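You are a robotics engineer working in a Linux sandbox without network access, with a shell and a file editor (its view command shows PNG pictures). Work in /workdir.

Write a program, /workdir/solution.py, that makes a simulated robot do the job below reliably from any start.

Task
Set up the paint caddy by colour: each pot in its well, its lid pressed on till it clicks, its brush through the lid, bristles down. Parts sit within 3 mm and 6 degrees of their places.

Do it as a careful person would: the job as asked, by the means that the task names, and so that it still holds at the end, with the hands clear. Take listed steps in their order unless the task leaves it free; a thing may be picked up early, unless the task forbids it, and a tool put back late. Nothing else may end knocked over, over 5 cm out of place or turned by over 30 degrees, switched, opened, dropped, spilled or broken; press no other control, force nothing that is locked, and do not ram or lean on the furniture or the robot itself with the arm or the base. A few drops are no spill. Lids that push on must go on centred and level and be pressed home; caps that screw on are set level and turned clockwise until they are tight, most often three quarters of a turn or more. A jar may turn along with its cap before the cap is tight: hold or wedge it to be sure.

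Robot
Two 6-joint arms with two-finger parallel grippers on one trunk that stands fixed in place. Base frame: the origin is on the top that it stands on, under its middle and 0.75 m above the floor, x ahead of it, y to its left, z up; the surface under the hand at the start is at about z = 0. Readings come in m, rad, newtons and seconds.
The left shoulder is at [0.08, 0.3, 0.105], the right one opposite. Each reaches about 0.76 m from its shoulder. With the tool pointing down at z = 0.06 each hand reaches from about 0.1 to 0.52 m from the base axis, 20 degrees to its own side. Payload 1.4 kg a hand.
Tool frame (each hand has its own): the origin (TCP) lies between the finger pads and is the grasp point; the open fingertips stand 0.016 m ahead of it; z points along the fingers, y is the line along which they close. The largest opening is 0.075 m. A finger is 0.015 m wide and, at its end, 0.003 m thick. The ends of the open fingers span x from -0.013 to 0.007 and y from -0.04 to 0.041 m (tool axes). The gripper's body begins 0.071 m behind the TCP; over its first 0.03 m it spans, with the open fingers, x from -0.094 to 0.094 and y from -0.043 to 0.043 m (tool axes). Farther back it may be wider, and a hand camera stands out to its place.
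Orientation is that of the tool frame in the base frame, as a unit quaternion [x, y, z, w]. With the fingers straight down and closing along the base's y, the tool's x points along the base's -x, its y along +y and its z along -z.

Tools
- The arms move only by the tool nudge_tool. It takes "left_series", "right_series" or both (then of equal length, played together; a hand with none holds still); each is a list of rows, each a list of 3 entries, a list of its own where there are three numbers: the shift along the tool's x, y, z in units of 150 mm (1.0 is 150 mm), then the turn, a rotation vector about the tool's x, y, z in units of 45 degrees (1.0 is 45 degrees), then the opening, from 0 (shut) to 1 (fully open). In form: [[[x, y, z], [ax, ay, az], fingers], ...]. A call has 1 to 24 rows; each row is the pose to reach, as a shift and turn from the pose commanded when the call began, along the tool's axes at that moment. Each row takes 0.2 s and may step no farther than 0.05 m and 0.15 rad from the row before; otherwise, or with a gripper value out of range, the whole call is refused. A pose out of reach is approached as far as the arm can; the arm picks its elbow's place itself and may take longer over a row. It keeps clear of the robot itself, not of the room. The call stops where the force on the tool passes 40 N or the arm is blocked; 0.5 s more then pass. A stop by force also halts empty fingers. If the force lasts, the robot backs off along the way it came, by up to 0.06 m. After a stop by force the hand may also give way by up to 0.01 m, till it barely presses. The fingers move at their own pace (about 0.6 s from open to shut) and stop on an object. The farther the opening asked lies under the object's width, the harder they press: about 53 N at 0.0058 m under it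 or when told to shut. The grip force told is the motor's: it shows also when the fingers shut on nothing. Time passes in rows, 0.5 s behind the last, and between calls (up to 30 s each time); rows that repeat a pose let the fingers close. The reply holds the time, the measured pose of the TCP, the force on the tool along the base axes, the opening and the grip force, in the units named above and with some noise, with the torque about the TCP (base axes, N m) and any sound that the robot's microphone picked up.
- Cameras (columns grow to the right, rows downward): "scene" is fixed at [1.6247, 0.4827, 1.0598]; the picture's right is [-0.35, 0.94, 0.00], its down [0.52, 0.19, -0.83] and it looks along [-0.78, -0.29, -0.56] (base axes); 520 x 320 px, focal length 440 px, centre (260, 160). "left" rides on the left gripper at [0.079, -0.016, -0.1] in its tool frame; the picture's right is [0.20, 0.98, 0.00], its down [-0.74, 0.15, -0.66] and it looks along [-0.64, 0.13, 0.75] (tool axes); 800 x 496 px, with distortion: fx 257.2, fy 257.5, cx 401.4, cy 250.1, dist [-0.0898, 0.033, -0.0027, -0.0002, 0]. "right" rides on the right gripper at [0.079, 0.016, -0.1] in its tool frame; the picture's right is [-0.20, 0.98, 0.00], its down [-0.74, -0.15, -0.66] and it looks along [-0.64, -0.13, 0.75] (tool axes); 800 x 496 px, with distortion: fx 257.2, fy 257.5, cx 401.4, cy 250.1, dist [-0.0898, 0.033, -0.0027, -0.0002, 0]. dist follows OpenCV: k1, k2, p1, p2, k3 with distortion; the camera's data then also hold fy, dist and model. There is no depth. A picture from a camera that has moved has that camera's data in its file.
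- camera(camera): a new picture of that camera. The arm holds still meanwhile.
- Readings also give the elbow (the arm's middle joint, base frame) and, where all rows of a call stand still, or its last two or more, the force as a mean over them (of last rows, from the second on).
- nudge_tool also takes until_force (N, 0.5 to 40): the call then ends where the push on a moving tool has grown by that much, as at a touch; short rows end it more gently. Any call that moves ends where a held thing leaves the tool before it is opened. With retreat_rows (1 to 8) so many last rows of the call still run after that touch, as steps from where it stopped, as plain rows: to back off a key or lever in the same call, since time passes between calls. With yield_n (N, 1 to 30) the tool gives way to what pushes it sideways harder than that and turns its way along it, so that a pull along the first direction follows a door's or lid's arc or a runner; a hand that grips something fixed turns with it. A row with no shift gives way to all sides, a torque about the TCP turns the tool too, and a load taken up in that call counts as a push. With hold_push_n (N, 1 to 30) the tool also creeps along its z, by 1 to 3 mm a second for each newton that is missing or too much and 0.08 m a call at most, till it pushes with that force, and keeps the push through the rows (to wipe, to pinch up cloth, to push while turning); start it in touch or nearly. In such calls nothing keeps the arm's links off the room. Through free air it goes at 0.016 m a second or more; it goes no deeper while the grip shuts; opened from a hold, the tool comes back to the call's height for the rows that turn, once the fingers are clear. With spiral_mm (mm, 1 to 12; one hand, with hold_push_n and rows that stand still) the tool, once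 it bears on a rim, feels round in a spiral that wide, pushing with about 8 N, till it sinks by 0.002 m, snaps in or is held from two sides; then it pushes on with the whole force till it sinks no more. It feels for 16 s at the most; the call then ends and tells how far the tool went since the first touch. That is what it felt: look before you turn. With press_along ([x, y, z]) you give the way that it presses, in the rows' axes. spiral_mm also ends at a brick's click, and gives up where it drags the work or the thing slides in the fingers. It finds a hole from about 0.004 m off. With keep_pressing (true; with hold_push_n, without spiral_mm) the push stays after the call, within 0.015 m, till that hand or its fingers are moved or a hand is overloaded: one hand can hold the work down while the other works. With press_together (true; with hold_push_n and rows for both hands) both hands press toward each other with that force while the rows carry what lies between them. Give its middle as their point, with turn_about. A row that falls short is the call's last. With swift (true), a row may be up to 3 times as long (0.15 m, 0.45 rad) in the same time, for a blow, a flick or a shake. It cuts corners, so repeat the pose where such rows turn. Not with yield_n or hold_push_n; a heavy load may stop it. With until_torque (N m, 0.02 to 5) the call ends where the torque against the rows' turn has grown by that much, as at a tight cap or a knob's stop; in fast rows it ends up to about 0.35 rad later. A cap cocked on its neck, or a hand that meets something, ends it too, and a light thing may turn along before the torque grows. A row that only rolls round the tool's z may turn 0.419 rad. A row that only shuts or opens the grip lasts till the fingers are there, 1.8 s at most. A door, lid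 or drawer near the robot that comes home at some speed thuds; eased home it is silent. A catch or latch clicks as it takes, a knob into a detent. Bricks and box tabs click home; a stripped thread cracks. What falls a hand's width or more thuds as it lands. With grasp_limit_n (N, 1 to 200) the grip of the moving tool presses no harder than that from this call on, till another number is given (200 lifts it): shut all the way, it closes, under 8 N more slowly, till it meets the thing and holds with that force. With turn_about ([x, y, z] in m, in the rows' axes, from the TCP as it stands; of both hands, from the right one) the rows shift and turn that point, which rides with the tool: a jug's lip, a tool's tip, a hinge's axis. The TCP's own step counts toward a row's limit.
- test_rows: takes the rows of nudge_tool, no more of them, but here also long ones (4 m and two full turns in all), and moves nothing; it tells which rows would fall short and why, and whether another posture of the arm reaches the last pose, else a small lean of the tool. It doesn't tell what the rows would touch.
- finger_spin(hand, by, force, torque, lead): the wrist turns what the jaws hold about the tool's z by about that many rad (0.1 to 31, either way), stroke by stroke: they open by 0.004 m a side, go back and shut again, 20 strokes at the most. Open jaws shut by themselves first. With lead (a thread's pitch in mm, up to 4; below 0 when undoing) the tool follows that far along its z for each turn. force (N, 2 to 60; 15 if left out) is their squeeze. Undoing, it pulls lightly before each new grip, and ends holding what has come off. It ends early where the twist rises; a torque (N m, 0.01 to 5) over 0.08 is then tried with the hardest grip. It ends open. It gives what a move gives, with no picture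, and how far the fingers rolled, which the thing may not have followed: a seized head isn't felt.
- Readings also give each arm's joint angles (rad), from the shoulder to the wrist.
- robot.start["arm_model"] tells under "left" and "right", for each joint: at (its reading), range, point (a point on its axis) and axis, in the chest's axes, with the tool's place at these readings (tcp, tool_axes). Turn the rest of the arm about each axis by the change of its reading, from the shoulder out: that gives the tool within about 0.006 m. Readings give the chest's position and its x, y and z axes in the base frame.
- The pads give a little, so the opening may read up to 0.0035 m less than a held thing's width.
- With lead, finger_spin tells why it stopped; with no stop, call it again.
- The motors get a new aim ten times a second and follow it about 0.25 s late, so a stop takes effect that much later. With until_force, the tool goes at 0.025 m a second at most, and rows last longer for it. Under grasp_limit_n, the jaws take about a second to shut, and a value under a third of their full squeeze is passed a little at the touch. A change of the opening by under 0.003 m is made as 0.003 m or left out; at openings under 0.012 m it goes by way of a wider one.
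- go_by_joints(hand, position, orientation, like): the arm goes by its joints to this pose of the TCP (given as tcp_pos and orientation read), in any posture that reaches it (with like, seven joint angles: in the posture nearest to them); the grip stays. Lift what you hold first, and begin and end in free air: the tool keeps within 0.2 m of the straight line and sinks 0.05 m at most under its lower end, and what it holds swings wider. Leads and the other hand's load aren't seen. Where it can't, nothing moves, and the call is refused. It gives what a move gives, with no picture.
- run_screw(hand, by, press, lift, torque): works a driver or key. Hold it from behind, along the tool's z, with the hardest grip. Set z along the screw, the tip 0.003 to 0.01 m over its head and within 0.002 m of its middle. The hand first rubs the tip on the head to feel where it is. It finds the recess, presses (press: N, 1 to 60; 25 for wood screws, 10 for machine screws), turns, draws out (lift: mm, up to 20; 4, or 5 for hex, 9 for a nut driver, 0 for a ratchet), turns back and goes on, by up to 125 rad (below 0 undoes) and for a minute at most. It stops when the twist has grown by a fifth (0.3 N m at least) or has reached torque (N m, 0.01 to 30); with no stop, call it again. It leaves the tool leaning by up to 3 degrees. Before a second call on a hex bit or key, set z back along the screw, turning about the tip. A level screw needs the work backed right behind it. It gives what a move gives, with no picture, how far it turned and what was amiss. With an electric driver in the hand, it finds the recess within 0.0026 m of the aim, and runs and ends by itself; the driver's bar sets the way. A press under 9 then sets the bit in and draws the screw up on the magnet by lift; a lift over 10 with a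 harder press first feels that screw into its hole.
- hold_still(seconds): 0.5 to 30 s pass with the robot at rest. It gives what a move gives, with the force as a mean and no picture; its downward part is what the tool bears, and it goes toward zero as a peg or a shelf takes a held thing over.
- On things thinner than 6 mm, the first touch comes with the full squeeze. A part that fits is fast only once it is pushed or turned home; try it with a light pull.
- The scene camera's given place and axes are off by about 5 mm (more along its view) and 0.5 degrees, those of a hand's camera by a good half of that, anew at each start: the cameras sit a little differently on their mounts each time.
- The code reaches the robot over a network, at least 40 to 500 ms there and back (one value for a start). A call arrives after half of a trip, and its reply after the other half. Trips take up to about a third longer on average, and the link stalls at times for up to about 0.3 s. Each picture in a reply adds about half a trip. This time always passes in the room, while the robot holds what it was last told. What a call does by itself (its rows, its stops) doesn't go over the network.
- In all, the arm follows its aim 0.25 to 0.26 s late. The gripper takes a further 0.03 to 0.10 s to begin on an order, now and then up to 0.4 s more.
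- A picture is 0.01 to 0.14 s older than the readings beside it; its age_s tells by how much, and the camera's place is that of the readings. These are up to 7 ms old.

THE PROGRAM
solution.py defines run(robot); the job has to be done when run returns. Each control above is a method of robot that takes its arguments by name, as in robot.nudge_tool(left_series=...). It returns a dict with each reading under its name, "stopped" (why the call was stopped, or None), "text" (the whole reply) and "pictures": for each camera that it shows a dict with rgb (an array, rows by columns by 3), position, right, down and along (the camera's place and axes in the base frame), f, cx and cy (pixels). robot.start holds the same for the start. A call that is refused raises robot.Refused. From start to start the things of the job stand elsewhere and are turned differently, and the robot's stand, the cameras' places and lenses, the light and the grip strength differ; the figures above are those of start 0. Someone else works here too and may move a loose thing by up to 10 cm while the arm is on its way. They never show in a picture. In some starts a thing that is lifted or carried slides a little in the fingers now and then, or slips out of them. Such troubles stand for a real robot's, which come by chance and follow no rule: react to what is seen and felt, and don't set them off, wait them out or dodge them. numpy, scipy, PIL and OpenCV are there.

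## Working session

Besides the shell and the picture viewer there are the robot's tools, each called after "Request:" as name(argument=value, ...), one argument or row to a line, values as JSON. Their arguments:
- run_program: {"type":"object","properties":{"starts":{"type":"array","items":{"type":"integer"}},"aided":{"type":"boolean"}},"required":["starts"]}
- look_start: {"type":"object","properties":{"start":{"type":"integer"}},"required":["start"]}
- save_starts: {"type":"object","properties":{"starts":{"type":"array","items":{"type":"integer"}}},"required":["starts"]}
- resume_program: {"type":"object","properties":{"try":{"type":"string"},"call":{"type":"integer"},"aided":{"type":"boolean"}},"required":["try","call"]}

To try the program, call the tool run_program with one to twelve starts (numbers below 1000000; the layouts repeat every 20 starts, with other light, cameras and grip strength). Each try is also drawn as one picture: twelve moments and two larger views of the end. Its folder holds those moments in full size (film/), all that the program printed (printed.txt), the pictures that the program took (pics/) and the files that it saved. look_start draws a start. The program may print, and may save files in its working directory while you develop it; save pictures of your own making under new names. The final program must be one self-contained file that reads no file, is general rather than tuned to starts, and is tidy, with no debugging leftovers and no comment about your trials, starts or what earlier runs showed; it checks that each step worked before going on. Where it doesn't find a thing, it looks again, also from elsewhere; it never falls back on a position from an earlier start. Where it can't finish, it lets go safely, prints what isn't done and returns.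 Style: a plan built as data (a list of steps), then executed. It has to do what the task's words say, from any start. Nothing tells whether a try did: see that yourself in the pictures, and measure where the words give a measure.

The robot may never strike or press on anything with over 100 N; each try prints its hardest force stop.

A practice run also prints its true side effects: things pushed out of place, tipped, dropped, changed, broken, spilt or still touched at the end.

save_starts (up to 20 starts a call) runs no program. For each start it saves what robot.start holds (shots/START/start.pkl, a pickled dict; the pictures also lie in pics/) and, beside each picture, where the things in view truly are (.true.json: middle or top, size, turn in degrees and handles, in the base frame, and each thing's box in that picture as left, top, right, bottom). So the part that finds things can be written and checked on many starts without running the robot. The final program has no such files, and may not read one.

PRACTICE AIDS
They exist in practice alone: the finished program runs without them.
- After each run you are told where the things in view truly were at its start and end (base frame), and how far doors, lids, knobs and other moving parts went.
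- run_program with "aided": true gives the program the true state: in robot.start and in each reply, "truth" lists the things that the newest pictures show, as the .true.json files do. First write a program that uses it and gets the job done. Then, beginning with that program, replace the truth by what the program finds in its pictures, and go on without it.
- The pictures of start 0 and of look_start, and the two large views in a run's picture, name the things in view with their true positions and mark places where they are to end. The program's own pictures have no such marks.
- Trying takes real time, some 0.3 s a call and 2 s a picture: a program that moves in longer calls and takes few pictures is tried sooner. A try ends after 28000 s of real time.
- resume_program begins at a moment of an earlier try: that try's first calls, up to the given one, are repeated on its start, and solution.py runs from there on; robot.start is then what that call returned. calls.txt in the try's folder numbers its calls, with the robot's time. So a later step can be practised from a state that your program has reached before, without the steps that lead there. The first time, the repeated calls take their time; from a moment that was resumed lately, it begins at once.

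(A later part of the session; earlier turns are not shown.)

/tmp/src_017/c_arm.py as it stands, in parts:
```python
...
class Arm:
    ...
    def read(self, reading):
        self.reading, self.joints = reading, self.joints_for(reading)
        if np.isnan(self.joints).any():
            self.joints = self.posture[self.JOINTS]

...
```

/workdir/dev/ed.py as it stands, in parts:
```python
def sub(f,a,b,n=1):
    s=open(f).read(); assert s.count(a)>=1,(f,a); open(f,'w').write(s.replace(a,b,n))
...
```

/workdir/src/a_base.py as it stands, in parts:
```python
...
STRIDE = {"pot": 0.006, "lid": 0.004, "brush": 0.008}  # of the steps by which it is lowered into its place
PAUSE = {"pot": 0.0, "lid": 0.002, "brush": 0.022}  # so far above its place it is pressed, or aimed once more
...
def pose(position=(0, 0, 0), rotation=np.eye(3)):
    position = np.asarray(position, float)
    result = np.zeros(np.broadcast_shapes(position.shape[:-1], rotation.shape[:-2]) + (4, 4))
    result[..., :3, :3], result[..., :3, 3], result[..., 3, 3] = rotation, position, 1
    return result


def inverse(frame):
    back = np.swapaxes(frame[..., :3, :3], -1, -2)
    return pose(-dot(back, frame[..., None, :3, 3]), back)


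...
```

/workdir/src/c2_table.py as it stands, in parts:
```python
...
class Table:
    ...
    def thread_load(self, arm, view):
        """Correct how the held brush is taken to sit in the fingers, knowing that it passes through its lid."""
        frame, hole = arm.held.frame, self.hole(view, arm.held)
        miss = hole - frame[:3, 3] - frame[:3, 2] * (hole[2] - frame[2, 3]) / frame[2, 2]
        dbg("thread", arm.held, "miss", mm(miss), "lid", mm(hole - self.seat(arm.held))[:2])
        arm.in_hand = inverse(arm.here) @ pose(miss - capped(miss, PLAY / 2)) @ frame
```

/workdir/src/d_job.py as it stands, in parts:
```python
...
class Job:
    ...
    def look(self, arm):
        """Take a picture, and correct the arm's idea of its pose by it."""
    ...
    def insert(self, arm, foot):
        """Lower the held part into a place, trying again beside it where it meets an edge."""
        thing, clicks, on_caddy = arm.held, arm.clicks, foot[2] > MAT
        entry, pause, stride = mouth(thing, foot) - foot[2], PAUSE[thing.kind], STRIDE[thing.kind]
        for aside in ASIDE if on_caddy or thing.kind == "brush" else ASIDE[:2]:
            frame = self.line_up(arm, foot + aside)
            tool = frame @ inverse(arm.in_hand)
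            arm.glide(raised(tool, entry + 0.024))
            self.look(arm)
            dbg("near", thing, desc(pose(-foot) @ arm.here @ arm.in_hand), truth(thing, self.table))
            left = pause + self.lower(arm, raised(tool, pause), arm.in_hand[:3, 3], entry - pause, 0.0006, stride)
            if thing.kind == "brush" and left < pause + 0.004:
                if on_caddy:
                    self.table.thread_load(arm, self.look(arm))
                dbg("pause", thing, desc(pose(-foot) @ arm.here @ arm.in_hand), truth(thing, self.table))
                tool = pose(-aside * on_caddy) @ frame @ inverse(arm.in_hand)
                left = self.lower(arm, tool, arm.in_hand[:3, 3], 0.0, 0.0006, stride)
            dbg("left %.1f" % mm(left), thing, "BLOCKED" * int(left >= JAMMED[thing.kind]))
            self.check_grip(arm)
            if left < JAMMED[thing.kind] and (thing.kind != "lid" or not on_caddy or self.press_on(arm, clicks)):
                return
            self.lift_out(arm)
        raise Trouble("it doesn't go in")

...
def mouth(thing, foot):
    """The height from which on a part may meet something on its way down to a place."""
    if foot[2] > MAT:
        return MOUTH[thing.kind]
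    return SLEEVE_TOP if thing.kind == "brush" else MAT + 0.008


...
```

```bash
cd /workdir; cat src/c_arm.py
```

```text
# ---------------------------------------------------------------- the arms

class Arm:
    """One arm: its kinematics, what has been learnt of its errors, and its moves.

    The robot reads and is commanded in poses that are off by some degrees; true(joints) is the corrected pose.
    """

    JOINTS = [0, 1, 3, 4, 5, 6]
    TRAVEL = np.array([0.4, 0.35, 0.25, 0.2, 0.2, 0.1])  # metres that a radian of each joint counts for
    STIFFNESS = np.array([80, 80, 80, 40, 10, 10])  # N m a radian
    # Joint offsets, sag of three joints, turn and shift of the tool, shift of the base.
    ERROR_SPREAD = np.array([0.02] + [0.04] * 5 + [0.05] * 3 + [0.01] * 3 + [0.003] * 3 + [0.002] * 3)

    def __init__(self, robot, name):
        self.robot, self.name = robot, name
        model, chest = robot.start["arm_model"][name], np.array(robot.start["chest position"])
        self.zero, self.limits, self.points, axes = (
            np.array(model[key], float)[self.JOINTS] for key in ("at", "range", "point", "axis"))
        self.points, self.axes = self.points + chest, unit(axes)
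        self.tool = pose(model["tcp"] + chest, Rotation.from_matrix(np.transpose(model["tool_axes"])).as_matrix())
        wrist = self.points[5] + self.axes[5] * dot(self.points[4] - self.points[5], self.axes[5])
        self.wrist = carry(inverse(self.tool), wrist[None])
        self.links = np.linalg.norm(np.diff(np.vstack([self.points[1:4], wrist]), axis=0), axis=1)
        self.angles_at_zero = self.angles(self.tool)
        self.signs = np.sign(np.diag(self.angles(self.chain(self.zero + 0.01 * np.eye(6))[0]) - self.angles_at_zero))
        self.side = np.sign(self.points[0, 1])
        self.foot = Solids([POLE, (pose(self.points[0] * (1, 1, 0) - (0.028, 0, 0)), FOOT_HALF, False)])
        self.errors, self.offset, self.sightings = np.zeros(len(self.ERROR_SPREAD)), np.eye(4), []
        self.held, self.in_hand, self.jolted = None, None, False
        self.grip, self.clicks = FULL_OPENING, 0
        self.note(robot.start)
        self.command, self.shunned = self.reading, np.empty((0, 6))
        self.mount = self.given_mount = inverse(self.reading) @ camera_pose(robot.start["pictures"][name])

    def chain(self, joints):
        """The tool's pose and the joints' places."""
        frame, places = np.eye(4), []
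        for k, (point, axis) in enumerate(zip(self.points, self.axes)):
            spin = turn(np.multiply.outer(joints[..., k] - self.zero[k], axis))
            frame = frame @ pose(point - spin @ point, spin)
            places.append(carry(frame, point[None])[..., 0, :])
        return frame @ self.tool, np.stack(places, -2)

    def angles(self, frames):
        """The joints' angles but for their zeros and signs; NaN out of reach."""
        wrist = carry(frames, self.wrist)[..., 0, :] - self.points[0]
        heading = np.arctan2(wrist[..., 1], wrist[..., 0])
        axes = turn(np.multiply.outer(-heading, UP)) @ frames[..., :3, :3]
        pitch = np.arctan2(axes[..., 0, 2], -axes[..., 2, 2]) - np.pi / 2
        shoulder = self.points[1] - self.points[0]
        out = np.hypot(wrist[..., 0], wrist[..., 1]) - np.hypot(*shoulder[:2]) - self.links[2] * np.cos(pitch)
        up = wrist[..., 2] - shoulder[2] - self.links[2] * np.sin(pitch)
        upper, fore = self.links[:2]
        cosine = (out ** 2 + up ** 2 - upper ** 2 - fore ** 2) / (2 * upper * fore)
        bend = np.arccos(np.where(np.abs(cosine) < 1, cosine, np.nan))
        rise = np.arctan2(up, out) + np.arctan2(fore * np.sin(bend), upper + fore * np.cos(bend))
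        hinge = np.stack([np.sin(pitch), 0 * pitch, -np.cos(pitch)], -1)
        roll = np.arctan2(dot(hinge, axes[..., 1]), dot(hinge, axes[..., 0]))
        return np.stack([heading, rise, bend, pitch - rise + bend, np.arcsin(axes[..., 1, 2]), roll], -1)

    def joints_for(self, readings):
        return self.zero + self.signs * (self.angles(readings) - self.angles_at_zero)

    def modelled(self, joints, errors):
        tool, places = self.chain(joints)
        middle = (tool[..., None, :3, 3] + places[..., 3:4, :]) / 2
        lever = np.linalg.norm(middle[..., :2] - self.points[0, :2], axis=-1) - np.linalg.norm(
            places[..., 1:4, :2] - self.points[0, :2], axis=-1)
        joints = joints + errors[:6]
        joints[..., 1:4] += errors[6:9] * lever
        return pose(errors[15:]) @ self.chain(joints)[0] @ pose(errors[12:15], turn(errors[9:12]))

    def misses(self, errors, caddy):
        """How badly these errors explain the sightings of the caddy."""
        joints, eyes, seen, weights = (np.array(part) for part in zip(*self.sightings))
        expected = eyes @ inverse(self.modelled(joints, errors) @ self.mount) @ caddy
        return np.r_[np.ravel(weights @ step_to(expected, seen)[..., None]), errors / self.ERROR_SPREAD]

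    def true(self, joints):
        return self.offset @ self.modelled(joints, self.errors)

    def solve(self, goals, margin=0.1):
        """The joints that truly bring the tool to the goals, and whether they keep clear of their limits."""
        readings, lost = goals, False
        for _ in range(4):
            joints = self.joints_for(readings)
            lost = np.isnan(joints).any(-1)
            joints = np.where(lost[..., None], self.zero, joints)
            better = readings @ inverse(self.true(joints)) @ goals
            readings = np.where(lost[..., None, None], readings, better)
        room = np.minimum(joints - self.limits[:, 0], self.limits[:, 1] - joints).min(-1)
        return joints, ~lost & (room > margin) & (self.bend(joints) > 0.15 + 2 * margin)

    def bend(self, joints):
        """How far the elbow is from straight."""
        return (joints[..., 2] - self.zero[2]) * self.signs[2] + self.angles_at_zero[2]

    def balls(self, opening):
        """Balls (x, y, z, radius) that fill the hand."""
        boom = np.linspace((-0.01, 0, -0.11), self.mount[:3, 3] + (0.003, 0, -0.003), 7)
        fingers = [(FINGER_BALLS + [0, opening / 2, 0, 0]) * [1, side, 1, 1] for side in (-1, 1)]
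        return np.vstack([*fingers, BODY_BALLS, np.c_[boom, [0.009] * 6 + [0.018]]])

    def leeway(self, joints, opening):
        """How far the hand is from what the robot reckons to be its own body, for each row of joints."""
        (tool, places), balls = self.chain(joints), self.balls(opening)
        hand, upper_arm = carry(tool, balls[:, :3]), np.linspace(places[:, 1], places[:, 2], 7, axis=1)
        own = distance(hand[:, :, None], upper_arm[:, None]).min(2) - 0.048
        return (np.minimum(own, self.foot.distance(hand) - 0.004) - balls[:, 3]).min(1)

    def clearance(self, joints, opening, solids, floor, loaded=True):
        """The least distance of the arm and its load from the solids, the floor and the robot, for each row."""
        balls = self.balls(opening)
        if self.held and loaded:
            load = self.held.balls()
            balls = np.vstack([balls, np.c_[carry(self.in_hand, load[:, :3]), load[:, 3]]])
        hand, places = carry(self.true(joints), balls[:, :3]), self.chain(joints + self.errors[:6])[1]
        links = np.hstack([np.linspace(places[:, k], places[:, k + 1], 7, axis=1) for k in (1, 2)] + [places[:, 4:5]])
        near = np.minimum(solids.distance(hand), hand[..., 2] - floor) - balls[:, 3]
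        return np.min([near.min(1), solids.distance(links).min(1) - 0.038, self.leeway(joints, opening)], axis=0)

    def note(self, reply):
        rotation = Rotation.from_quat(reply[f"{self.name}_orientation"]).as_matrix()
        self.posture = np.array(reply[f"{self.name}_joint angles"])
        self.read(pose(reply[f"{self.name}_tcp_pos"], rotation))
        self.opening = reply[f"{self.name}_finger_gap"]
        self.force = np.array(reply[f"{self.name}_ft_force"])
        self.clicks += any(sound in str(reply.get("heard")) for sound in ("snap", "click"))

    def read(self, reading):
        self.reading, self.joints = reading, self.joints_for(reading)
        if np.isnan(self.joints).any():
            self.joints = self.posture[self.JOINTS]

    def picture(self):
        picture = self.robot.camera(camera=self.name)["pictures"][self.name]
        self.read(camera_pose(picture) @ inverse(self.given_mount))
        self.offset = np.eye(4)
        return View(picture, self.here @ self.mount)

    def holding(self):
        dbg("gap %.1f" % mm(self.opening))
        return -0.006 < self.opening - 2 * self.held.radius < 0.003

    @property
    def here(self):
        return self.true(self.joints)

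    def take_up(self):
        """Make the robot's command a known one: at the start, and after a stop."""
        self.command = raised(self.reading, 0.004)
        orientation = Rotation.from_matrix(self.command[:3, :3]).as_quat()
        with suppress(self.robot.Refused):
            self.note(self.robot.go_by_joints(hand=self.name, position=self.command[:3, 3].tolist(),
                                              orientation=orientation.tolist(), like=self.posture.tolist()))

    def play(self, commands):
        """Go through poses in the robot's own terms."""
        while len(commands):
            part, commands = np.array(commands[:24]), commands[24:]
            steps = step_to(inverse(self.command) @ part, np.eye(4))
            rows = [[(s[3:] / 0.15).tolist(), (s[:3] / (np.pi / 4)).tolist(), self.grip / FULL_OPENING] for s in steps]
            reply = self.robot.nudge_tool(**{f"{self.name}_series": rows})
            self.note(reply)
            self.command = part[-1]
            if reply["stopped"] or "out of reach" in reply["text"]:
                self.take_up()
                raise Trouble(f"the {self.name} arm was stopped: {reply['stopped'] or 'out of reach'}")

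    def aim(self, command, pace=0.015):
        """Move the command in a straight line."""
        step = step_to(command, self.command)
        count = int(np.ceil(max(np.linalg.norm(step[3:]) / pace, np.linalg.norm(step[:3]) / 0.08, 1e-9)))
        self.play(moved(self.command, np.outer(np.arange(1, count + 1) / count, step)))

    def joints_at(self, goal):
        joints, reachable = self.solve(goal, margin=0.0)
        if not reachable:
            raise Trouble(f"the {self.name} arm can't reach")
        return joints

    def glide(self, goal):
        """Move straight to a true pose, give or take the lag of the joints."""
        self.aim(self.chain(self.joints_at(goal))[0])

    def levers(self, joints, point):
        """How a point of the hand moves with each joint."""
        places = carry(self.true(joints[..., None, :] + 1e-4 * np.eye(7, 6)), point[None])[..., 0, :]
        return (places[..., :6, :] - places[..., 6:, :]) / 1e-4

    def creep(self, goal, point=UP * 0, aside=(0, 0)):
        """Take a short step to a true pose, keeping the lag of the joints so that it cancels.

        On the way a point of the hand is shifted aside, without the shoulder, which sticks the most.
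        """
        step = self.joints_at(goal) - self.joints
        step[[0, 2, 3]] += np.linalg.solve(self.levers(self.joints, point)[[0, 2, 3]].T, (*aside, 0))
        lag = self.joints_for(self.command) - self.joints
        lag[(lag * step < 0) & (np.abs(step) > (0.001, 0.004, 0.004, 0.004, 0.004, 0.004))] = 0
        self.aim(self.chain(self.joints + lag + step)[0], pace=0.012)

    def pressing(self, joints, point, force):
        """The aims of the springy joints that push a point of the hand straight down with this force."""
        return joints - force * self.levers(joints, point)[..., 2] / self.STIFFNESS

    def press(self, point, force):
        self.aim(self.chain(self.pressing(self.joints, point, force))[0], pace=0.006)

    def follow(self, route):
        """Go through the joint angles of a route, easing in and out at each of them."""
        commands = []
        for start, end in zip(route, route[1:]):
            poses = self.chain(np.linspace(start, end, 21))[0]
            steps = step_to(poses[1:], poses[:-1])
            need = max(np.linalg.norm(steps[:, 3:], axis=1).max() / 0.026,
                       np.linalg.norm(steps[:, :3], axis=1).max() / 0.08)
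            share = np.linspace(0, 1, int(20 * need) + 3)[1:]
            share = share - 0.5 * np.sin(2 * np.pi * share) / (2 * np.pi)
            commands += list(self.chain(start + np.outer(share, end - start))[0])
        self.play(commands + commands[-1:])

        self.grip = opening
        try:
            self.play([self.command])
        except Trouble:
            self.play([self.command])  # from where it has stopped

    def postures(self, azimuths, radii, heights, turns, tilts):
        """The reachable ones of all such postures; angles are in degrees and count toward the other arm."""
        mixes = itertools.product(azimuths, radii, heights, turns, tilts)
        azimuth, radius, height, swing, tilt = np.transpose(list(mixes))
        azimuth, yaw = -self.side * np.radians([azimuth, azimuth + swing])
        places = np.c_[self.points[0, :2] + radius[:, None] * np.c_[np.cos(azimuth), np.sin(azimuth)], height]
        joints, reachable = self.solve(pose(places, pointing(yaw, np.radians(tilt))))
        return joints[reachable]

    def sees(self, joints, points):
        """Which of the points lie in the clear part of the picture, for each row of joints."""
        local = carry(inverse(self.true(joints) @ self.mount), points)
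        x, y = local[..., 0] / local[..., 2], local[..., 1] / local[..., 2]
        ahead = (local[..., 2] > 0) & (np.linalg.norm(local, axis=-1) < SIGHT)
        return ahead & (np.abs(x) < 1.1) & (y > -0.8) & (y < -0.15)

    def rate(self, tools, lift, opening, solids, force):
        """The cost of working and pressing at each of the tool poses, coming from and leaving to lift above it."""
        joints, reachable = self.solve(backed(tools[..., None, :, :], np.linspace(0, lift, 4)))
        reachable = reachable.all(-1)
        costs, joints = np.full(reachable.shape, np.inf), joints[reachable]
        if len(joints):
            room = self.clearance(joints.reshape(-1, 6), opening, solids, MAT - 0.012, False).reshape(-1, 4).min(1)
            pressed = self.pressing(joints[:, 0], PINCH, force)
            room = np.minimum(room, self.leeway(pressed, opening) + 0.004)
            joints = np.hstack([joints, pressed[:, None]])
            wrist = joints[:, 0, 4:] - self.limits[4:].mean(1)
            end = np.minimum(joints - self.limits[:, 0], self.limits[:, 1] - joints).min((1, 2))
            bend = self.bend(joints).min(1)
            strain = dot(wrist, wrist * (2.0, 0.4)) + 0.05 / np.maximum(end, 1e-3) + 0.3 / bend ** 2
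            strain += 3 * (distance(joints[:, :1], self.shunned) < 0.3).sum(1)
            costs[reachable] = np.where(room > 0.004, 0.04 / np.clip(room, 0.004, 0.02) + strain, np.inf)
        return costs

    def route(self, goal, solids, floor):
        """Joint angles to go through on a clear way to the goal."""
        def room(joints):
            return self.clearance(joints, max(self.opening, self.grip), solids, floor)

        def clear(a, b):
            length = distance(*self.true(np.array([a, b]))[:, :3, 3]) + 0.1 * np.abs(b - a).max()
            joints = np.linspace(a, b, int(length / 0.014) + 3)
            from_ends = distance(self.true(joints)[:, None, :3, 3], self.true(ends)[:, :3, 3])
            return (room(joints) > np.minimum((at_ends + 0.15 * from_ends).min(1), 0.018)).all()

        ends = np.array([self.joints, goal])
        at_ends = np.minimum(room(ends), 0.018) - 0.003
        if clear(*ends):
            return ends
        random = np.random.default_rng(0)
        for scatter in (0.15, 0.3, 0.5):
            vias = ends[0] + np.outer(random.uniform(-0.2, 1.2, 500).clip(0, 1), ends[1] - ends[0])
            vias += scatter * random.normal(size=vias.shape) * (0.7, 1, 1, 1, 0.5, 0.5)
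            vias = vias[((vias > self.limits[:, 0] + 0.1) & (vias < self.limits[:, 1] - 0.1)).all(1)]
            vias = vias[self.bend(vias) > 0.35]
            nodes = np.vstack([ends, vias[room(vias) > 0.022][:90]])
            costs = distance(nodes[:, None] * self.TRAVEL, nodes * self.TRAVEL) + 0.05
            checked = set()
            for _ in range(250):
                lengths, onward = dijkstra(costs, indices=1, return_predecessors=True)
                if np.isinf(lengths[0]):
                    break
                path = [0]
                while path[-1] != 1:
                    path.append(onward[path[-1]])
                for a, b in zip(path, path[1:]):
                    if (a, b) not in checked and not clear(nodes[a], nodes[b]):
                        costs[a, b] = costs[b, a] = 0
                        break
                    checked.add((a, b))
                else:
                    return nodes[path]
        raise Trouble(f"no clear way for the {self.name} arm")
```

```bash
cd /workdir; cat src/b_vision.py; cat dev/mocks.sh dev/sum.sh dev/ed.py dev/build.py; cat dev/t_lean.py; ls dev runs | head -150
```

```text
# ---------------------------------------------------------------- seeing

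def camera_pose(picture):
    axes = np.transpose([picture["right"], picture["down"], picture["along"]])
    return pose(picture["position"], Rotation.from_matrix(axes).as_matrix())


def colour_labels(image):
    hue, strength, light = cv2.split(cv2.cvtColor(cv2.GaussianBlur(image, (0, 0), 0.7) / 255, cv2.COLOR_RGB2HSV))
    hue = np.where(hue > 330, hue - 360, hue)
    orange = ((hue < 26) & (strength > 0.33)) | ((hue < 33) & (strength > 0.68) & (light > 0.85))
    yellow = (hue > 38) & (hue < 75) & (strength > np.where(hue > 46, 0.33, 0.55))
    tests = [(hue < 9) & (strength > 0.3), (hue > 10) & orange, yellow,
             (hue > 95) & (hue < 165) & (strength > 0.2), (hue > 200) & (hue < 240) & (strength > 0.25),
             (hue > 248) & (hue < 305) & (strength > 0.18)]
    return np.select([test & (light > 0.04) for test in tests], range(6), PLAIN).astype(np.uint8)


class Fit:
    """The motion that brings a model onto the picture, its covariance, and how well the model then matches."""

    def __init__(self, motion, doubt, matched, visible, total):
        self.motion, self.doubt, self.matched = motion, doubt, matched
        self.support = matched / max(visible, 1)
        self.coverage = visible / max(total, 1)

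    def good(self, support=0.7, coverage=0.35):
        return self.support >= support and self.coverage >= coverage and self.matched >= 20


class View:
    """A picture from a hand camera; eye is the camera's pose."""

    def __init__(self, picture, eye):
        rgb = picture["rgb"].astype(np.float32)
        rows, columns = rgb.shape[:2]
        gripper = rgb[int(0.81 * rows):int(0.95 * rows), int(0.4 * columns):int(0.6 * columns)]
        grey = gripper.mean((0, 1)) * (0.96, 1, 0.975)
        self.image = rgb * (grey[1] / grey).astype(np.float32)
        self.labels = colour_labels(self.image)
        clipped = (cv2.GaussianBlur(rgb, (0, 0), 0.7) > 240).sum(2)
        pale = self.image.min(2) > 0.7 * self.image.max(2)
        self.glare = clipped > pale  # overexposed: it may be of any colour
        self.labels[:2] = self.labels[-2:] = self.labels[:, :2] = self.labels[:, -2:] = BLIND
        self.focal = np.array([picture["f"], picture.get("fy", picture["f"])])
        self.centre = np.array([picture["cx"], picture["cy"]])
        self.distortion = picture.get("dist", np.zeros(5))
        self.eye, self.anchored = eye, False

    def pixels(self, points, eye=None):
        eye = self.eye if eye is None else eye
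        local = (points - eye[:3, 3]) @ eye[:3, :3]
        flat = np.clip(local[..., :2] / np.maximum(local[..., 2:], 1e-6), -4, 4)
        flat[local[..., 2] < 0.01] = 4
        x, y = flat[..., 0], flat[..., 1]
        k1, k2, p1, p2, k3 = self.distortion
        r = x * x + y * y
        skew = np.stack([2 * p1 * x * y + p2 * (r + 2 * x * x), p1 * (r + 2 * y * y) + 2 * p2 * x * y], -1)
        return (flat * (1 + r * (k1 + r * (k2 + r * k3)))[..., None] + skew) * self.focal + self.centre

    def label_at(self, pixels):
        """The pixels' labels, and whether they glare."""
        at = np.clip(np.rint(pixels), 0, np.array(self.labels.shape[::-1]) - 1).astype(int)
        labels = self.labels[at[..., 1], at[..., 0]]
        return labels, self.glare[at[..., 1], at[..., 0]] & (labels != BLIND)

    def cover_fingers(self, mount, opening):
        for hull in FINGER_HULLS:
            pair = [(hull + [0, opening / 2, 0]) * [1, side, 1] for side in (-1, 1)]
            for corners in pair if opening > 0.02 else [np.vstack(pair)]:  # a narrow gap lies in deep shade
                shape = cv2.convexHull(np.rint(self.pixels(corners, mount)).astype(np.int32))
                cv2.fillConvexPoly(self.labels, shape, BLIND)
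                cv2.polylines(self.labels, [shape], True, BLIND, 3)
        self.labels[int(0.75 * len(self.labels)):] = BLIND

    def edges(self, pixels, normals, colours, window):
        """How far along each normal the colour ends, whether it does, and whether that can be told."""
        offsets = np.arange(-window - 2, window + 2.01, 0.5)
        line = (pixels[:, None] + offsets[:, None] * normals[:, None]).astype(np.float32)
        values = cv2.remap(self.image, line[..., 0], line[..., 1], cv2.INTER_LINEAR)
        labels, glare = self.label_at(line)
        own = labels == colours[:, None]
        hue = unit((values * own[..., None]).sum(1, keepdims=True))
        values = values - 0.7 * hue * dot(values, hue)[..., None]  # shading counts less than a change of colour
        slope = np.linalg.norm(values[:, 6:-2] - values[:, 2:-6], axis=2)
        ends = (own | glare)[:, :-8] & ~own[:, 8:] & (labels[:, 8:] != BLIND)
        score = slope * ends * np.where(glare[:, 8:], 0.15, 1)
        rows, best = np.arange(len(pixels)), np.clip(score.argmax(1), 2, slope.shape[1] - 3)
        best += np.stack([slope[rows, best + k] for k in (-1, 0, 1)]).argmax(0) - 1
        before, peak, after = (slope[rows, best + k] for k in (-1, 0, 1))
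        fine = np.clip((after - before) / (2 * np.maximum(2 * peak - before - after, 1e-6)), -1, 1)
        inside, outside = len(offsets) // 2 - 5, len(offsets) // 2 + 5
        telling = (own | (labels == PLAIN) & ~glare)[:, inside] & (~own & (labels != BLIND))[:, outside]
        return offsets[4:-4][best] + 0.5 * fine, score.max(1) > 2, telling

    def align(self, things, pivot, spread, solids, windows=(10, 5, 3, 3), above=-1.0):
        """Fit the outlines of rigidly joined things, which may turn and shift by about spread in the frame pivot."""
        axes = block_diag(pivot[:3, :3], pivot[:3, :3], 1)
        values, prior = np.zeros(7), axes @ np.diag(np.r_[spread, SWELL] ** -2.0) @ axes.T
        step, swell = values[:6], values[6:]
        about, eye = pose(pivot[:3, 3]), self.eye[:3, 3]
        for window in windows:
            motion = moved(about, step) @ inverse(about)
            parts = [outline(t.kind, (motion @ t.frame)[None], eye, 64) for t in things]
            points, outward = (np.concatenate([part[k][part[2]] for part in parts]) for k in (0, 1))
            colours = np.concatenate([np.full(p[2].sum(), COLOURS.index(t.colour)) for p, t in zip(parts, things)])
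            points = carry(inverse(motion), points)
            total = (points[:, 2] > above).sum()
            keep = ~solids.hide(eye, points) & (points[:, 2] > above)
            points, outward, colours = points[keep], outward[keep], colours[keep]
            if len(points) < 8:
                return Fit(np.eye(4), np.eye(6), 0, 0, 1)
            now = carry(motion, points)
            start, tangent = self.pixels(now), unit(np.cross(outward, now - eye))
            normals = unit(self.pixels(now + 1e-4 * tangent) - start)[:, ::-1] * (1, -1)
            normals *= np.sign(dot(normals, self.pixels(now + 1e-4 * outward) - start))[:, None]
            offsets, found, telling = self.edges(start, normals, colours, window)
            for _ in range(4):
                now = carry(moved(about, step) @ inverse(about), points)
                here = self.pixels(now)
                miss = offsets - dot(here - start, normals) - swell
                slope = np.stack([dot(self.pixels(now + e) - here, normals) for e in 1e-5 * np.eye(3)], 1) / 1e-5
                jacobian = np.c_[np.cross(now - pivot[:3, 3] - step[3:], slope), slope, np.ones(len(now))]
                weight = found / (1 + (miss / (0.2 * window)) ** 2)
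                information = jacobian.T @ (jacobian * weight[:, None])
                values += np.linalg.solve(information + prior, jacobian.T @ (weight * miss) - prior @ values)
        matched = found & (np.abs(miss) < 1.2)
        self.drawn = getattr(self, "drawn", []) + [(here, matched, telling | matched)]  # dbg
        self.swell = swell[0]  # dbg
        doubt = np.linalg.inv(information + prior)[:6, :6]
        return Fit(moved(about, step) @ inverse(about), doubt, matched.sum(), (telling | matched).sum(), total)

    def votes(self, kind, colour, frames, above=-1.0):
        """For each frame, from -1 to 1, how well the colour's pixels agree with the thing being there."""
        points, outward, valid = outline(kind, frames, self.eye[:3, 3], 16)
        valid = valid & (points[..., 2] > above)
        (inside, glare), (outside, _) = (self.label_at(self.pixels(points + d * outward)) for d in (-0.003, 0.003))
        own = COLOURS.index(colour)
        agree = (inside == own) & (outside != own) & (outside != BLIND)
        return ((agree & valid).sum(1) - ((inside == PLAIN) & ~glare & valid).sum(1)) / np.maximum(valid.sum(1), 1)

    def ring_grids(self):
        """Sets of six discs, one of each colour, that lie as the wells do; the likeliest first."""
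        cell = 0.004
        grid = spots(cell, CADDY_TOP)
        labels = self.label_at(self.pixels(grid))[0]
        radius = np.hypot(*np.mgrid[-14:15, -14:15]) * cell
        disc, rim = radius < 0.032, (radius > 0.042) & (radius < 0.054)
        kernel = (disc / disc.sum() - rim / rim.sum()).astype(np.float32)
        discs = []
        for own in range(6):
            match = cv2.filter2D((labels == own).astype(np.float32), -1, kernel, borderType=cv2.BORDER_CONSTANT)
            for _ in range(3):
                _, best, _, (column, row) = cv2.minMaxLoc(match)
                if best > 0.5:
                    discs.append((own, grid[row, column]))
                cv2.circle(match, (column, row), 12, 0, -1)
        grids = []
        for (_, a), (_, b), (_, c) in itertools.permutations(discs, 3):
            along, across = b - a, c - a
            lengths = np.linalg.norm([along, across], axis=1)
            if np.abs(lengths - WELL_PITCH).max() > 0.028 or np.cross(across, along)[2] < 0.85 * lengths.prod():
                continue
            wanted = np.array([a + i * across + j * along for i in range(2) for j in range(3)])
            misses = np.linalg.norm(wanted[:, None] - np.array([d[1] for d in discs]), axis=2)
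            chosen = [discs[k] for k in misses.argmin(1)]
            if misses.min(1).max() < 0.028 and len({d[0] for d in chosen}) == 6:
                grids.append((misses.min(1).sum(), chosen))
        return [chosen for _, chosen in sorted(grids, key=lambda g: g[0])]


def finger_mount(views, mount, opening):
    """The camera's pose on the hand, shifted till the fingers' edges lie where the pictures show them."""
    share = np.linspace(0.08, 0.92, 12)[:, None]
    points = np.concatenate([(a + share * (b - a) + [0, opening / 2, 0]) * [1, side, 1]
                             for side in (-1, 1) for a, b in FINGER_EDGES])
    runs = np.diff(views[0].pixels(points, mount).reshape(6, 12, 2)[:, ::11], axis=1)
    normals = np.repeat(unit(runs[:, 0, ::-1] * (1, -1)), 12, axis=0)
    images = [cv2.GaussianBlur(np.log(view.image + 20), (0, 0), 1.0) for view in views]
    best = np.zeros(3)
    for reach, fine in (((8, 8, 16), 1.0), ((1, 1, 2), 0.25)):
        steps = np.meshgrid(*(np.arange(-r, r + 0.01, fine * r / reach[0]) for r in reach))
        shifts = best + np.stack(steps, -1).reshape(-1, 3) / 1000 @ mount[:3, :3].T
        at = views[0].pixels(points - shifts[:, None], mount)
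        score = 0
        for image in images:
            sides = [(at + d * normals).astype(np.float32) for d in (-1, 1)]
            one, other = (cv2.remap(image, s[..., 0], s[..., 1], cv2.INTER_LINEAR) for s in sides)
            score = score + np.sqrt(np.linalg.norm(one - other, axis=2)).mean(1)
        best = shifts[np.argmax(score)]
    return pose(best) @ mount

#!/bin/bash
# mocks.sh N N ...: mock runs, two at a time -> /tmp/m/N.txt
cp /workdir/solution.py /tmp/sol_mock.py; mkdir -p /tmp/m
printf '%s\n' "$@" | xargs -P2 -I{} sh -c 'OMP_NUM_THREADS=1 SOL=/tmp/sol_mock.py timeout 400 python3 /workdir/dev/mock.py {} > /tmp/m/{}.txt 2>&1'
for n in "$@"; do echo "$n: $(grep -c relay /tmp/m/$n.txt) relays, $(grep -c 'MOCK HIT' /tmp/m/$n.txt) hits, $(grep -c TROUBLE /tmp/m/$n.txt) troubles, maxcost $(grep -o 'cost [0-9.inf]*' /tmp/m/$n.txt | cut -c6- | sort -g | tail -1) $(grep 'MOCK END' /tmp/m/$n.txt | cut -c1-120)"; done
#!/bin/bash
# sum.sh RUN: the notable lines
for d in /workdir/runs/$1*; do echo "== $d"; grep -v "   sink\|gap \|sight \|search \| go \|glide\|   turn\|CHECK\|load \|press \|check \|inspect \|hover \|choose .*\]$\| pick \|heard: snap\|mount\| spot \|left [-0-9.]* [a-z]* [a-z]* $\|True home True" $d/dbg.txt | cut -c1-${2:-150}; grep relay $d/dbg.txt | cut -c1-150; done
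def sub(f,a,b,n=1):
    s=open(f).read(); assert s.count(a)>=1,(f,a); open(f,'w').write(s.replace(a,b,n))
def cut(f,a,b,new):
    s=open(f).read(); i=s.index(a); j=s.index(b,i) if b else len(s); open(f,'w').write(s[:i]+new+s[j:])
A,B,C,T,J=['/workdir/src/'+f for f in ['a_base.py','b_vision.py','c_arm.py','c2_table.py','d_job.py']]
import sys,re
src=''.join(open('/workdir/src/'+f).read() for f in ['a_base.py','b_vision.py','c_arm.py','c2_table.py','d_job.py'])
if 'final' in sys.argv:
    src=''.join(l for l in src.splitlines(True) if not l.rstrip().endswith('# dbg') and not l.lstrip().startswith('dbg('))
else:
    src+=open('/workdir/dev/shim.py').read()
    for a in sys.argv[1:]:
        if a.endswith('.pkl'):
            import base64,zlib
            src+='\nRESUME=%r\n'%base64.b64encode(zlib.compress(open(a,'rb').read())).decode()
        elif a.endswith('.py'): src+='\n'+open(a).read()
        elif '=' in a: src+='\n'+a+'\n'
open('/workdir/solution.py','w').write(src)
exec(open('/workdir/dev/t_err.py').read().split("if __name__")[0])
for run in sys.argv[1:]:
   prev=None
   for n in range(11,count(run)+1):
    job,arm,eye,last,tr=load(run,n)
    was,prev=prev,arm.held and (arm.held.kind,arm.held.colour)
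    if run=='13_30' and n in (65,66,68,70,79): was=('brush','purple')
    if arm.held or not was or was[0]!='brush': continue
    job,arm,v=state(run,n,'only'); T=job.table; t=T.parts[was]
    f,fit=T.locate(v,t,pose(T.seat(t))); T.record(t,f)
    x=min((x for x in tr if 'brush' in x['name']),key=lambda x:distance(np.array(x['centre']),t.middle))
    M=to_true(T); w=carry(M@T.caddy,WELLS)[T.layout.index(t.colour)]
    ends=np.outer([0,t.height],UP)
    print(run,n,t,v.anchored,fit,'lean %.1f true %d'%(lean(f),x['tilt']),'err',err(T,t,f,arm),'ends',mm(distance(carry(t.frame,ends),T.seat(t)+ends)),'true mid off %.1f'%mm(distance(w[:2],np.array(x['centre'][:2]))),'HOME' if T.home(t) else 'redo')
dev:
build.py
cal1.py
cal2.pkl
cal2.py
cal3.py
ed.py
ends015.py
geo.py
kin.py
lag.py
lib.py
mock.py
mocks.sh
mount.py
mount2.py
replay.py
shim.py
show.py
stiff.py
sum.sh
t_arm.py
t_bias.py
t_bias2.py
t_budget.py
t_err.py
t_false.py
t_final.py
t_fit.py
t_held.py
t_held2.py
t_held3.py
t_held4.py
t_held5.py
t_lean.py
t_lid.py
t_map.py
t_o.py
t_ov.py
t_ov2.py
t_pick.py
t_plan.py
t_release.py
t_seat.py
t_seat2.py
t_self.py
t_self2.py
t_shape.py
t_slide.py
t_spot.py
t_stage.py
t_survey.py
t_tip.py
t_tip2.py
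t_trace.py
t_verify.py
t_vis.py
t_wells.py
t_y.py
t_y2.py
v.py
x_lid.py
x_self.py

runs:
002_start7
003_start7
004_start7
005_start7
006_start2
006_start4
006_start7
007_start7
008_start7
009_start0
009_start3
010_start1
010_start11
010_start18
010_start6
011_start0
012_start13
012_start18
012_start5
012_start9
013_start28
013_start30
013_start32
013_start34
013_start35
013_start36
013_start37
013_start39
014_start22
014_start24
014_start27
014_start30
014_start35
014_start41
014_start46
014_start58
015_start100
015_start103
015_start105
015_start108
015_start109
015_start110
015_start111
015_start112
015_start113
015_start114
015_start116
015_start119
016_start200
016_start201
016_start202
016_start203
016_start204
016_start206
016_start207
016_start210
016_start213
016_start215
016_start217
016_start218
017_start301
017_start303
017_start305
017_start308
017_start309
017_start310
017_start311
017_start312
017_start314
017_start316
017_start318
017_start319
018_start318
```

```bash
cd /workdir; ls -la runs/018_start318; tail -50 runs/018_start318/printed.txt; cat dev/shim.py
```

```text
total 12
drwxr-xr-x  3 agent agent 4096 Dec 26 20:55 .
drwxr-xr-x 75 agent agent 4096 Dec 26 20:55 ..
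drwxr-xr-x  2 agent agent 4096 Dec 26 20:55 pics


# ---- dev shim
import pickle as _pickle, time as _time, traceback as _tb
np.set_printoptions(precision=1, suppress=True, linewidth=200)
_LOG = []
LIMIT = 1700
_STATE = {'t': 0, 'n': 0, 'pics': 0}
def dbg(*a):
    if len(a) == 1 and (a[0] is None or isinstance(a[0], list)): return
    print(f"[{_STATE['n']} p{_STATE['pics']} {_STATE['t']:.0f}s]", *a, file=_OUT[0] if _OUT else None, flush=True)
_OUT = []
def mm(x): return np.asarray(x) * 1000
def desc(T): return f"{mm(T[:3,3])} ax{np.degrees(T[:2,2])}"
class _Logged:
    def __init__(self, robot):
        self._r = robot; self.start = robot.start; self.Refused = robot.Refused
    def __getattr__(self, name):
        def call(**kw):
            if _STATE['t'] > LIMIT: raise SystemError('dev time limit')
            r = getattr(self._r, name)(**kw)
            _STATE['n'] += 1; _STATE['t'] = r.get('time') or _STATE['t']
            if name == 'camera': _STATE['pics'] += 1; _STATE['truth'] = r.get('truth')
            slim = dict(r); slim['pictures'] = {c: {k: v for k, v in p.items() if k != 'rgb'} for c, p in r.get('pictures', {}).items()}
            _LOG.append((name, kw, slim))
            extra = [l for l in r['text'].splitlines() if not any(l.startswith(p) for p in ('time', 'left_', 'right_', 'chest', 'taken', 'left joints', 'right joints', 'truth'))]
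            if extra or r['stopped']: dbg('REPLY', name, r['stopped'], extra)
            return r
        return call
_run = run
def run(robot):
    t = _time.time(); c = _time.process_time()
    if getattr(robot, 'replay', False) is not True: _OUT.append(open('dbg.txt', 'w'))
    try:
        _run(_Logged(robot))
    except Exception:
        _tb.print_exc(); print(_tb.format_exc())
    finally:
        for v in _KEPT: keep(v)
        if getattr(robot, 'replay', False) is not True:
            _pickle.dump((robot.start, _LOG), open('log.pkl', 'wb'))
        print('real', round(_time.time() - t), 'cpu', round(_time.process_time() - c), 'sim', round(_STATE['t']))
Fit.__repr__ = lambda f: f"<{f.matched} s{f.support:.2f} c{f.coverage:.2f}>"

_KEPT = []
KEEP_DIR = '.'
def draw(view, scale=1):
    im = cv2.resize(np.clip(view.image, 0, 255).astype(np.uint8)[..., ::-1], None, fx=scale, fy=scale, interpolation=cv2.INTER_CUBIC).copy()
    for here, m, t in getattr(view, 'drawn', []):
        for p, a, b in zip(here, m, t):
            cv2.circle(im, tuple(np.rint((p + .5) * scale - .5).astype(int).tolist()), 0 if scale < 2 else 1, (255, 255, 255) if a else (255, 0, 255) if b else (255, 255, 0), -1)
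    return im
def keep(view):
    if KEEP_DIR != '.': cv2.imwrite(f"{KEEP_DIR}/p{view.number:03d}.png", draw(view, 2)[:700])
_vinit = View.__init__
def _vi(self, *a):
    _vinit(self, *a); self.number = _STATE['pics']
View.__init__ = _vi

import sys as _sys, types as _types, base64 as _b64, zlib as _zlib
_mod = _types.ModuleType('sol'); _sys.modules['sol'] = _mod
for _c in (Job, Arm, Table, Thing, View, Solids):
    _c.__module__ = 'sol'; setattr(_mod, _c.__name__, _c)
def _gs(self):
    return {k: v for k, v in self.__dict__.items() if k != 'robot'}
Job.__getstate__ = Arm.__getstate__ = _gs
def checkpoint(job, **extra):
    extra.pop('view', None)
    if KEEP_DIR == '.': _pickle.dump((job, extra, dict(_STATE)), open(f"ck_{_STATE['n']:04d}.pkl", 'wb'))
    dbg('CHECKPOINT', _STATE['n'])
def restore(robot):
    job, extra, state = _pickle.loads(_zlib.decompress(_b64.b64decode(RESUME)))
    _STATE.update(state)
    job.robot = robot
    for a in job.arms: a.robot = robot
    return job, extra
def later(view):
    if KEEP_DIR != '.': _KEPT.append(view)
def truth(thing, table=None):
    c = [t for t in _STATE.get('truth') or [] if thing.kind in t['name']]
    if not c or thing.frame is None: return ''
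    t = min(c, key=lambda t: distance(np.array(t['centre']), thing.middle))
    return f"TRUE mid {mm(t['centre'])} tilt {t['tilt']} mine-true {mm(thing.middle - t['centre'])}"
```

```bash
cd /workdir; python3 - <<'E'
exec(open('dev/ed.py').read())
sub(J,"entry, pause, stride = mouth(thing, foot) - foot[2], PAUSE[thing.kind], STRIDE[thing.kind]","entry, pause, stride = mouth(thing, foot) - foot[2], PAUSE[thing.kind] * on_caddy, STRIDE[thing.kind]")
sub(J,"""            if thing.kind == "brush" and left < pause + 0.004:
                if on_caddy:
                    self.table.thread_load(arm, self.look(arm))
""","""            if thing.kind == "brush" and on_caddy and left < pause + 0.004:
                self.table.thread_load(arm, self.look(arm))
""")
sub(J,"tool = pose(-aside * on_caddy) @ frame @ inverse(arm.in_hand)","tool = pose(-aside) @ frame @ inverse(arm.in_hand)")
E
python3 dev/build.py; time bash dev/mocks.sh 10 18
```

```text
10: 0 relays, 0 hits, 0 troubles, maxcost 11.1 MOCK END t=646 pics=93 bad: 0 []
18: 0 relays, 0 hits, 0 troubles, maxcost 10.0 MOCK END t=646 pics=93 bad: 0 []
real	1m6.881s
user	1m59.405s
sys	0m4.333s
```

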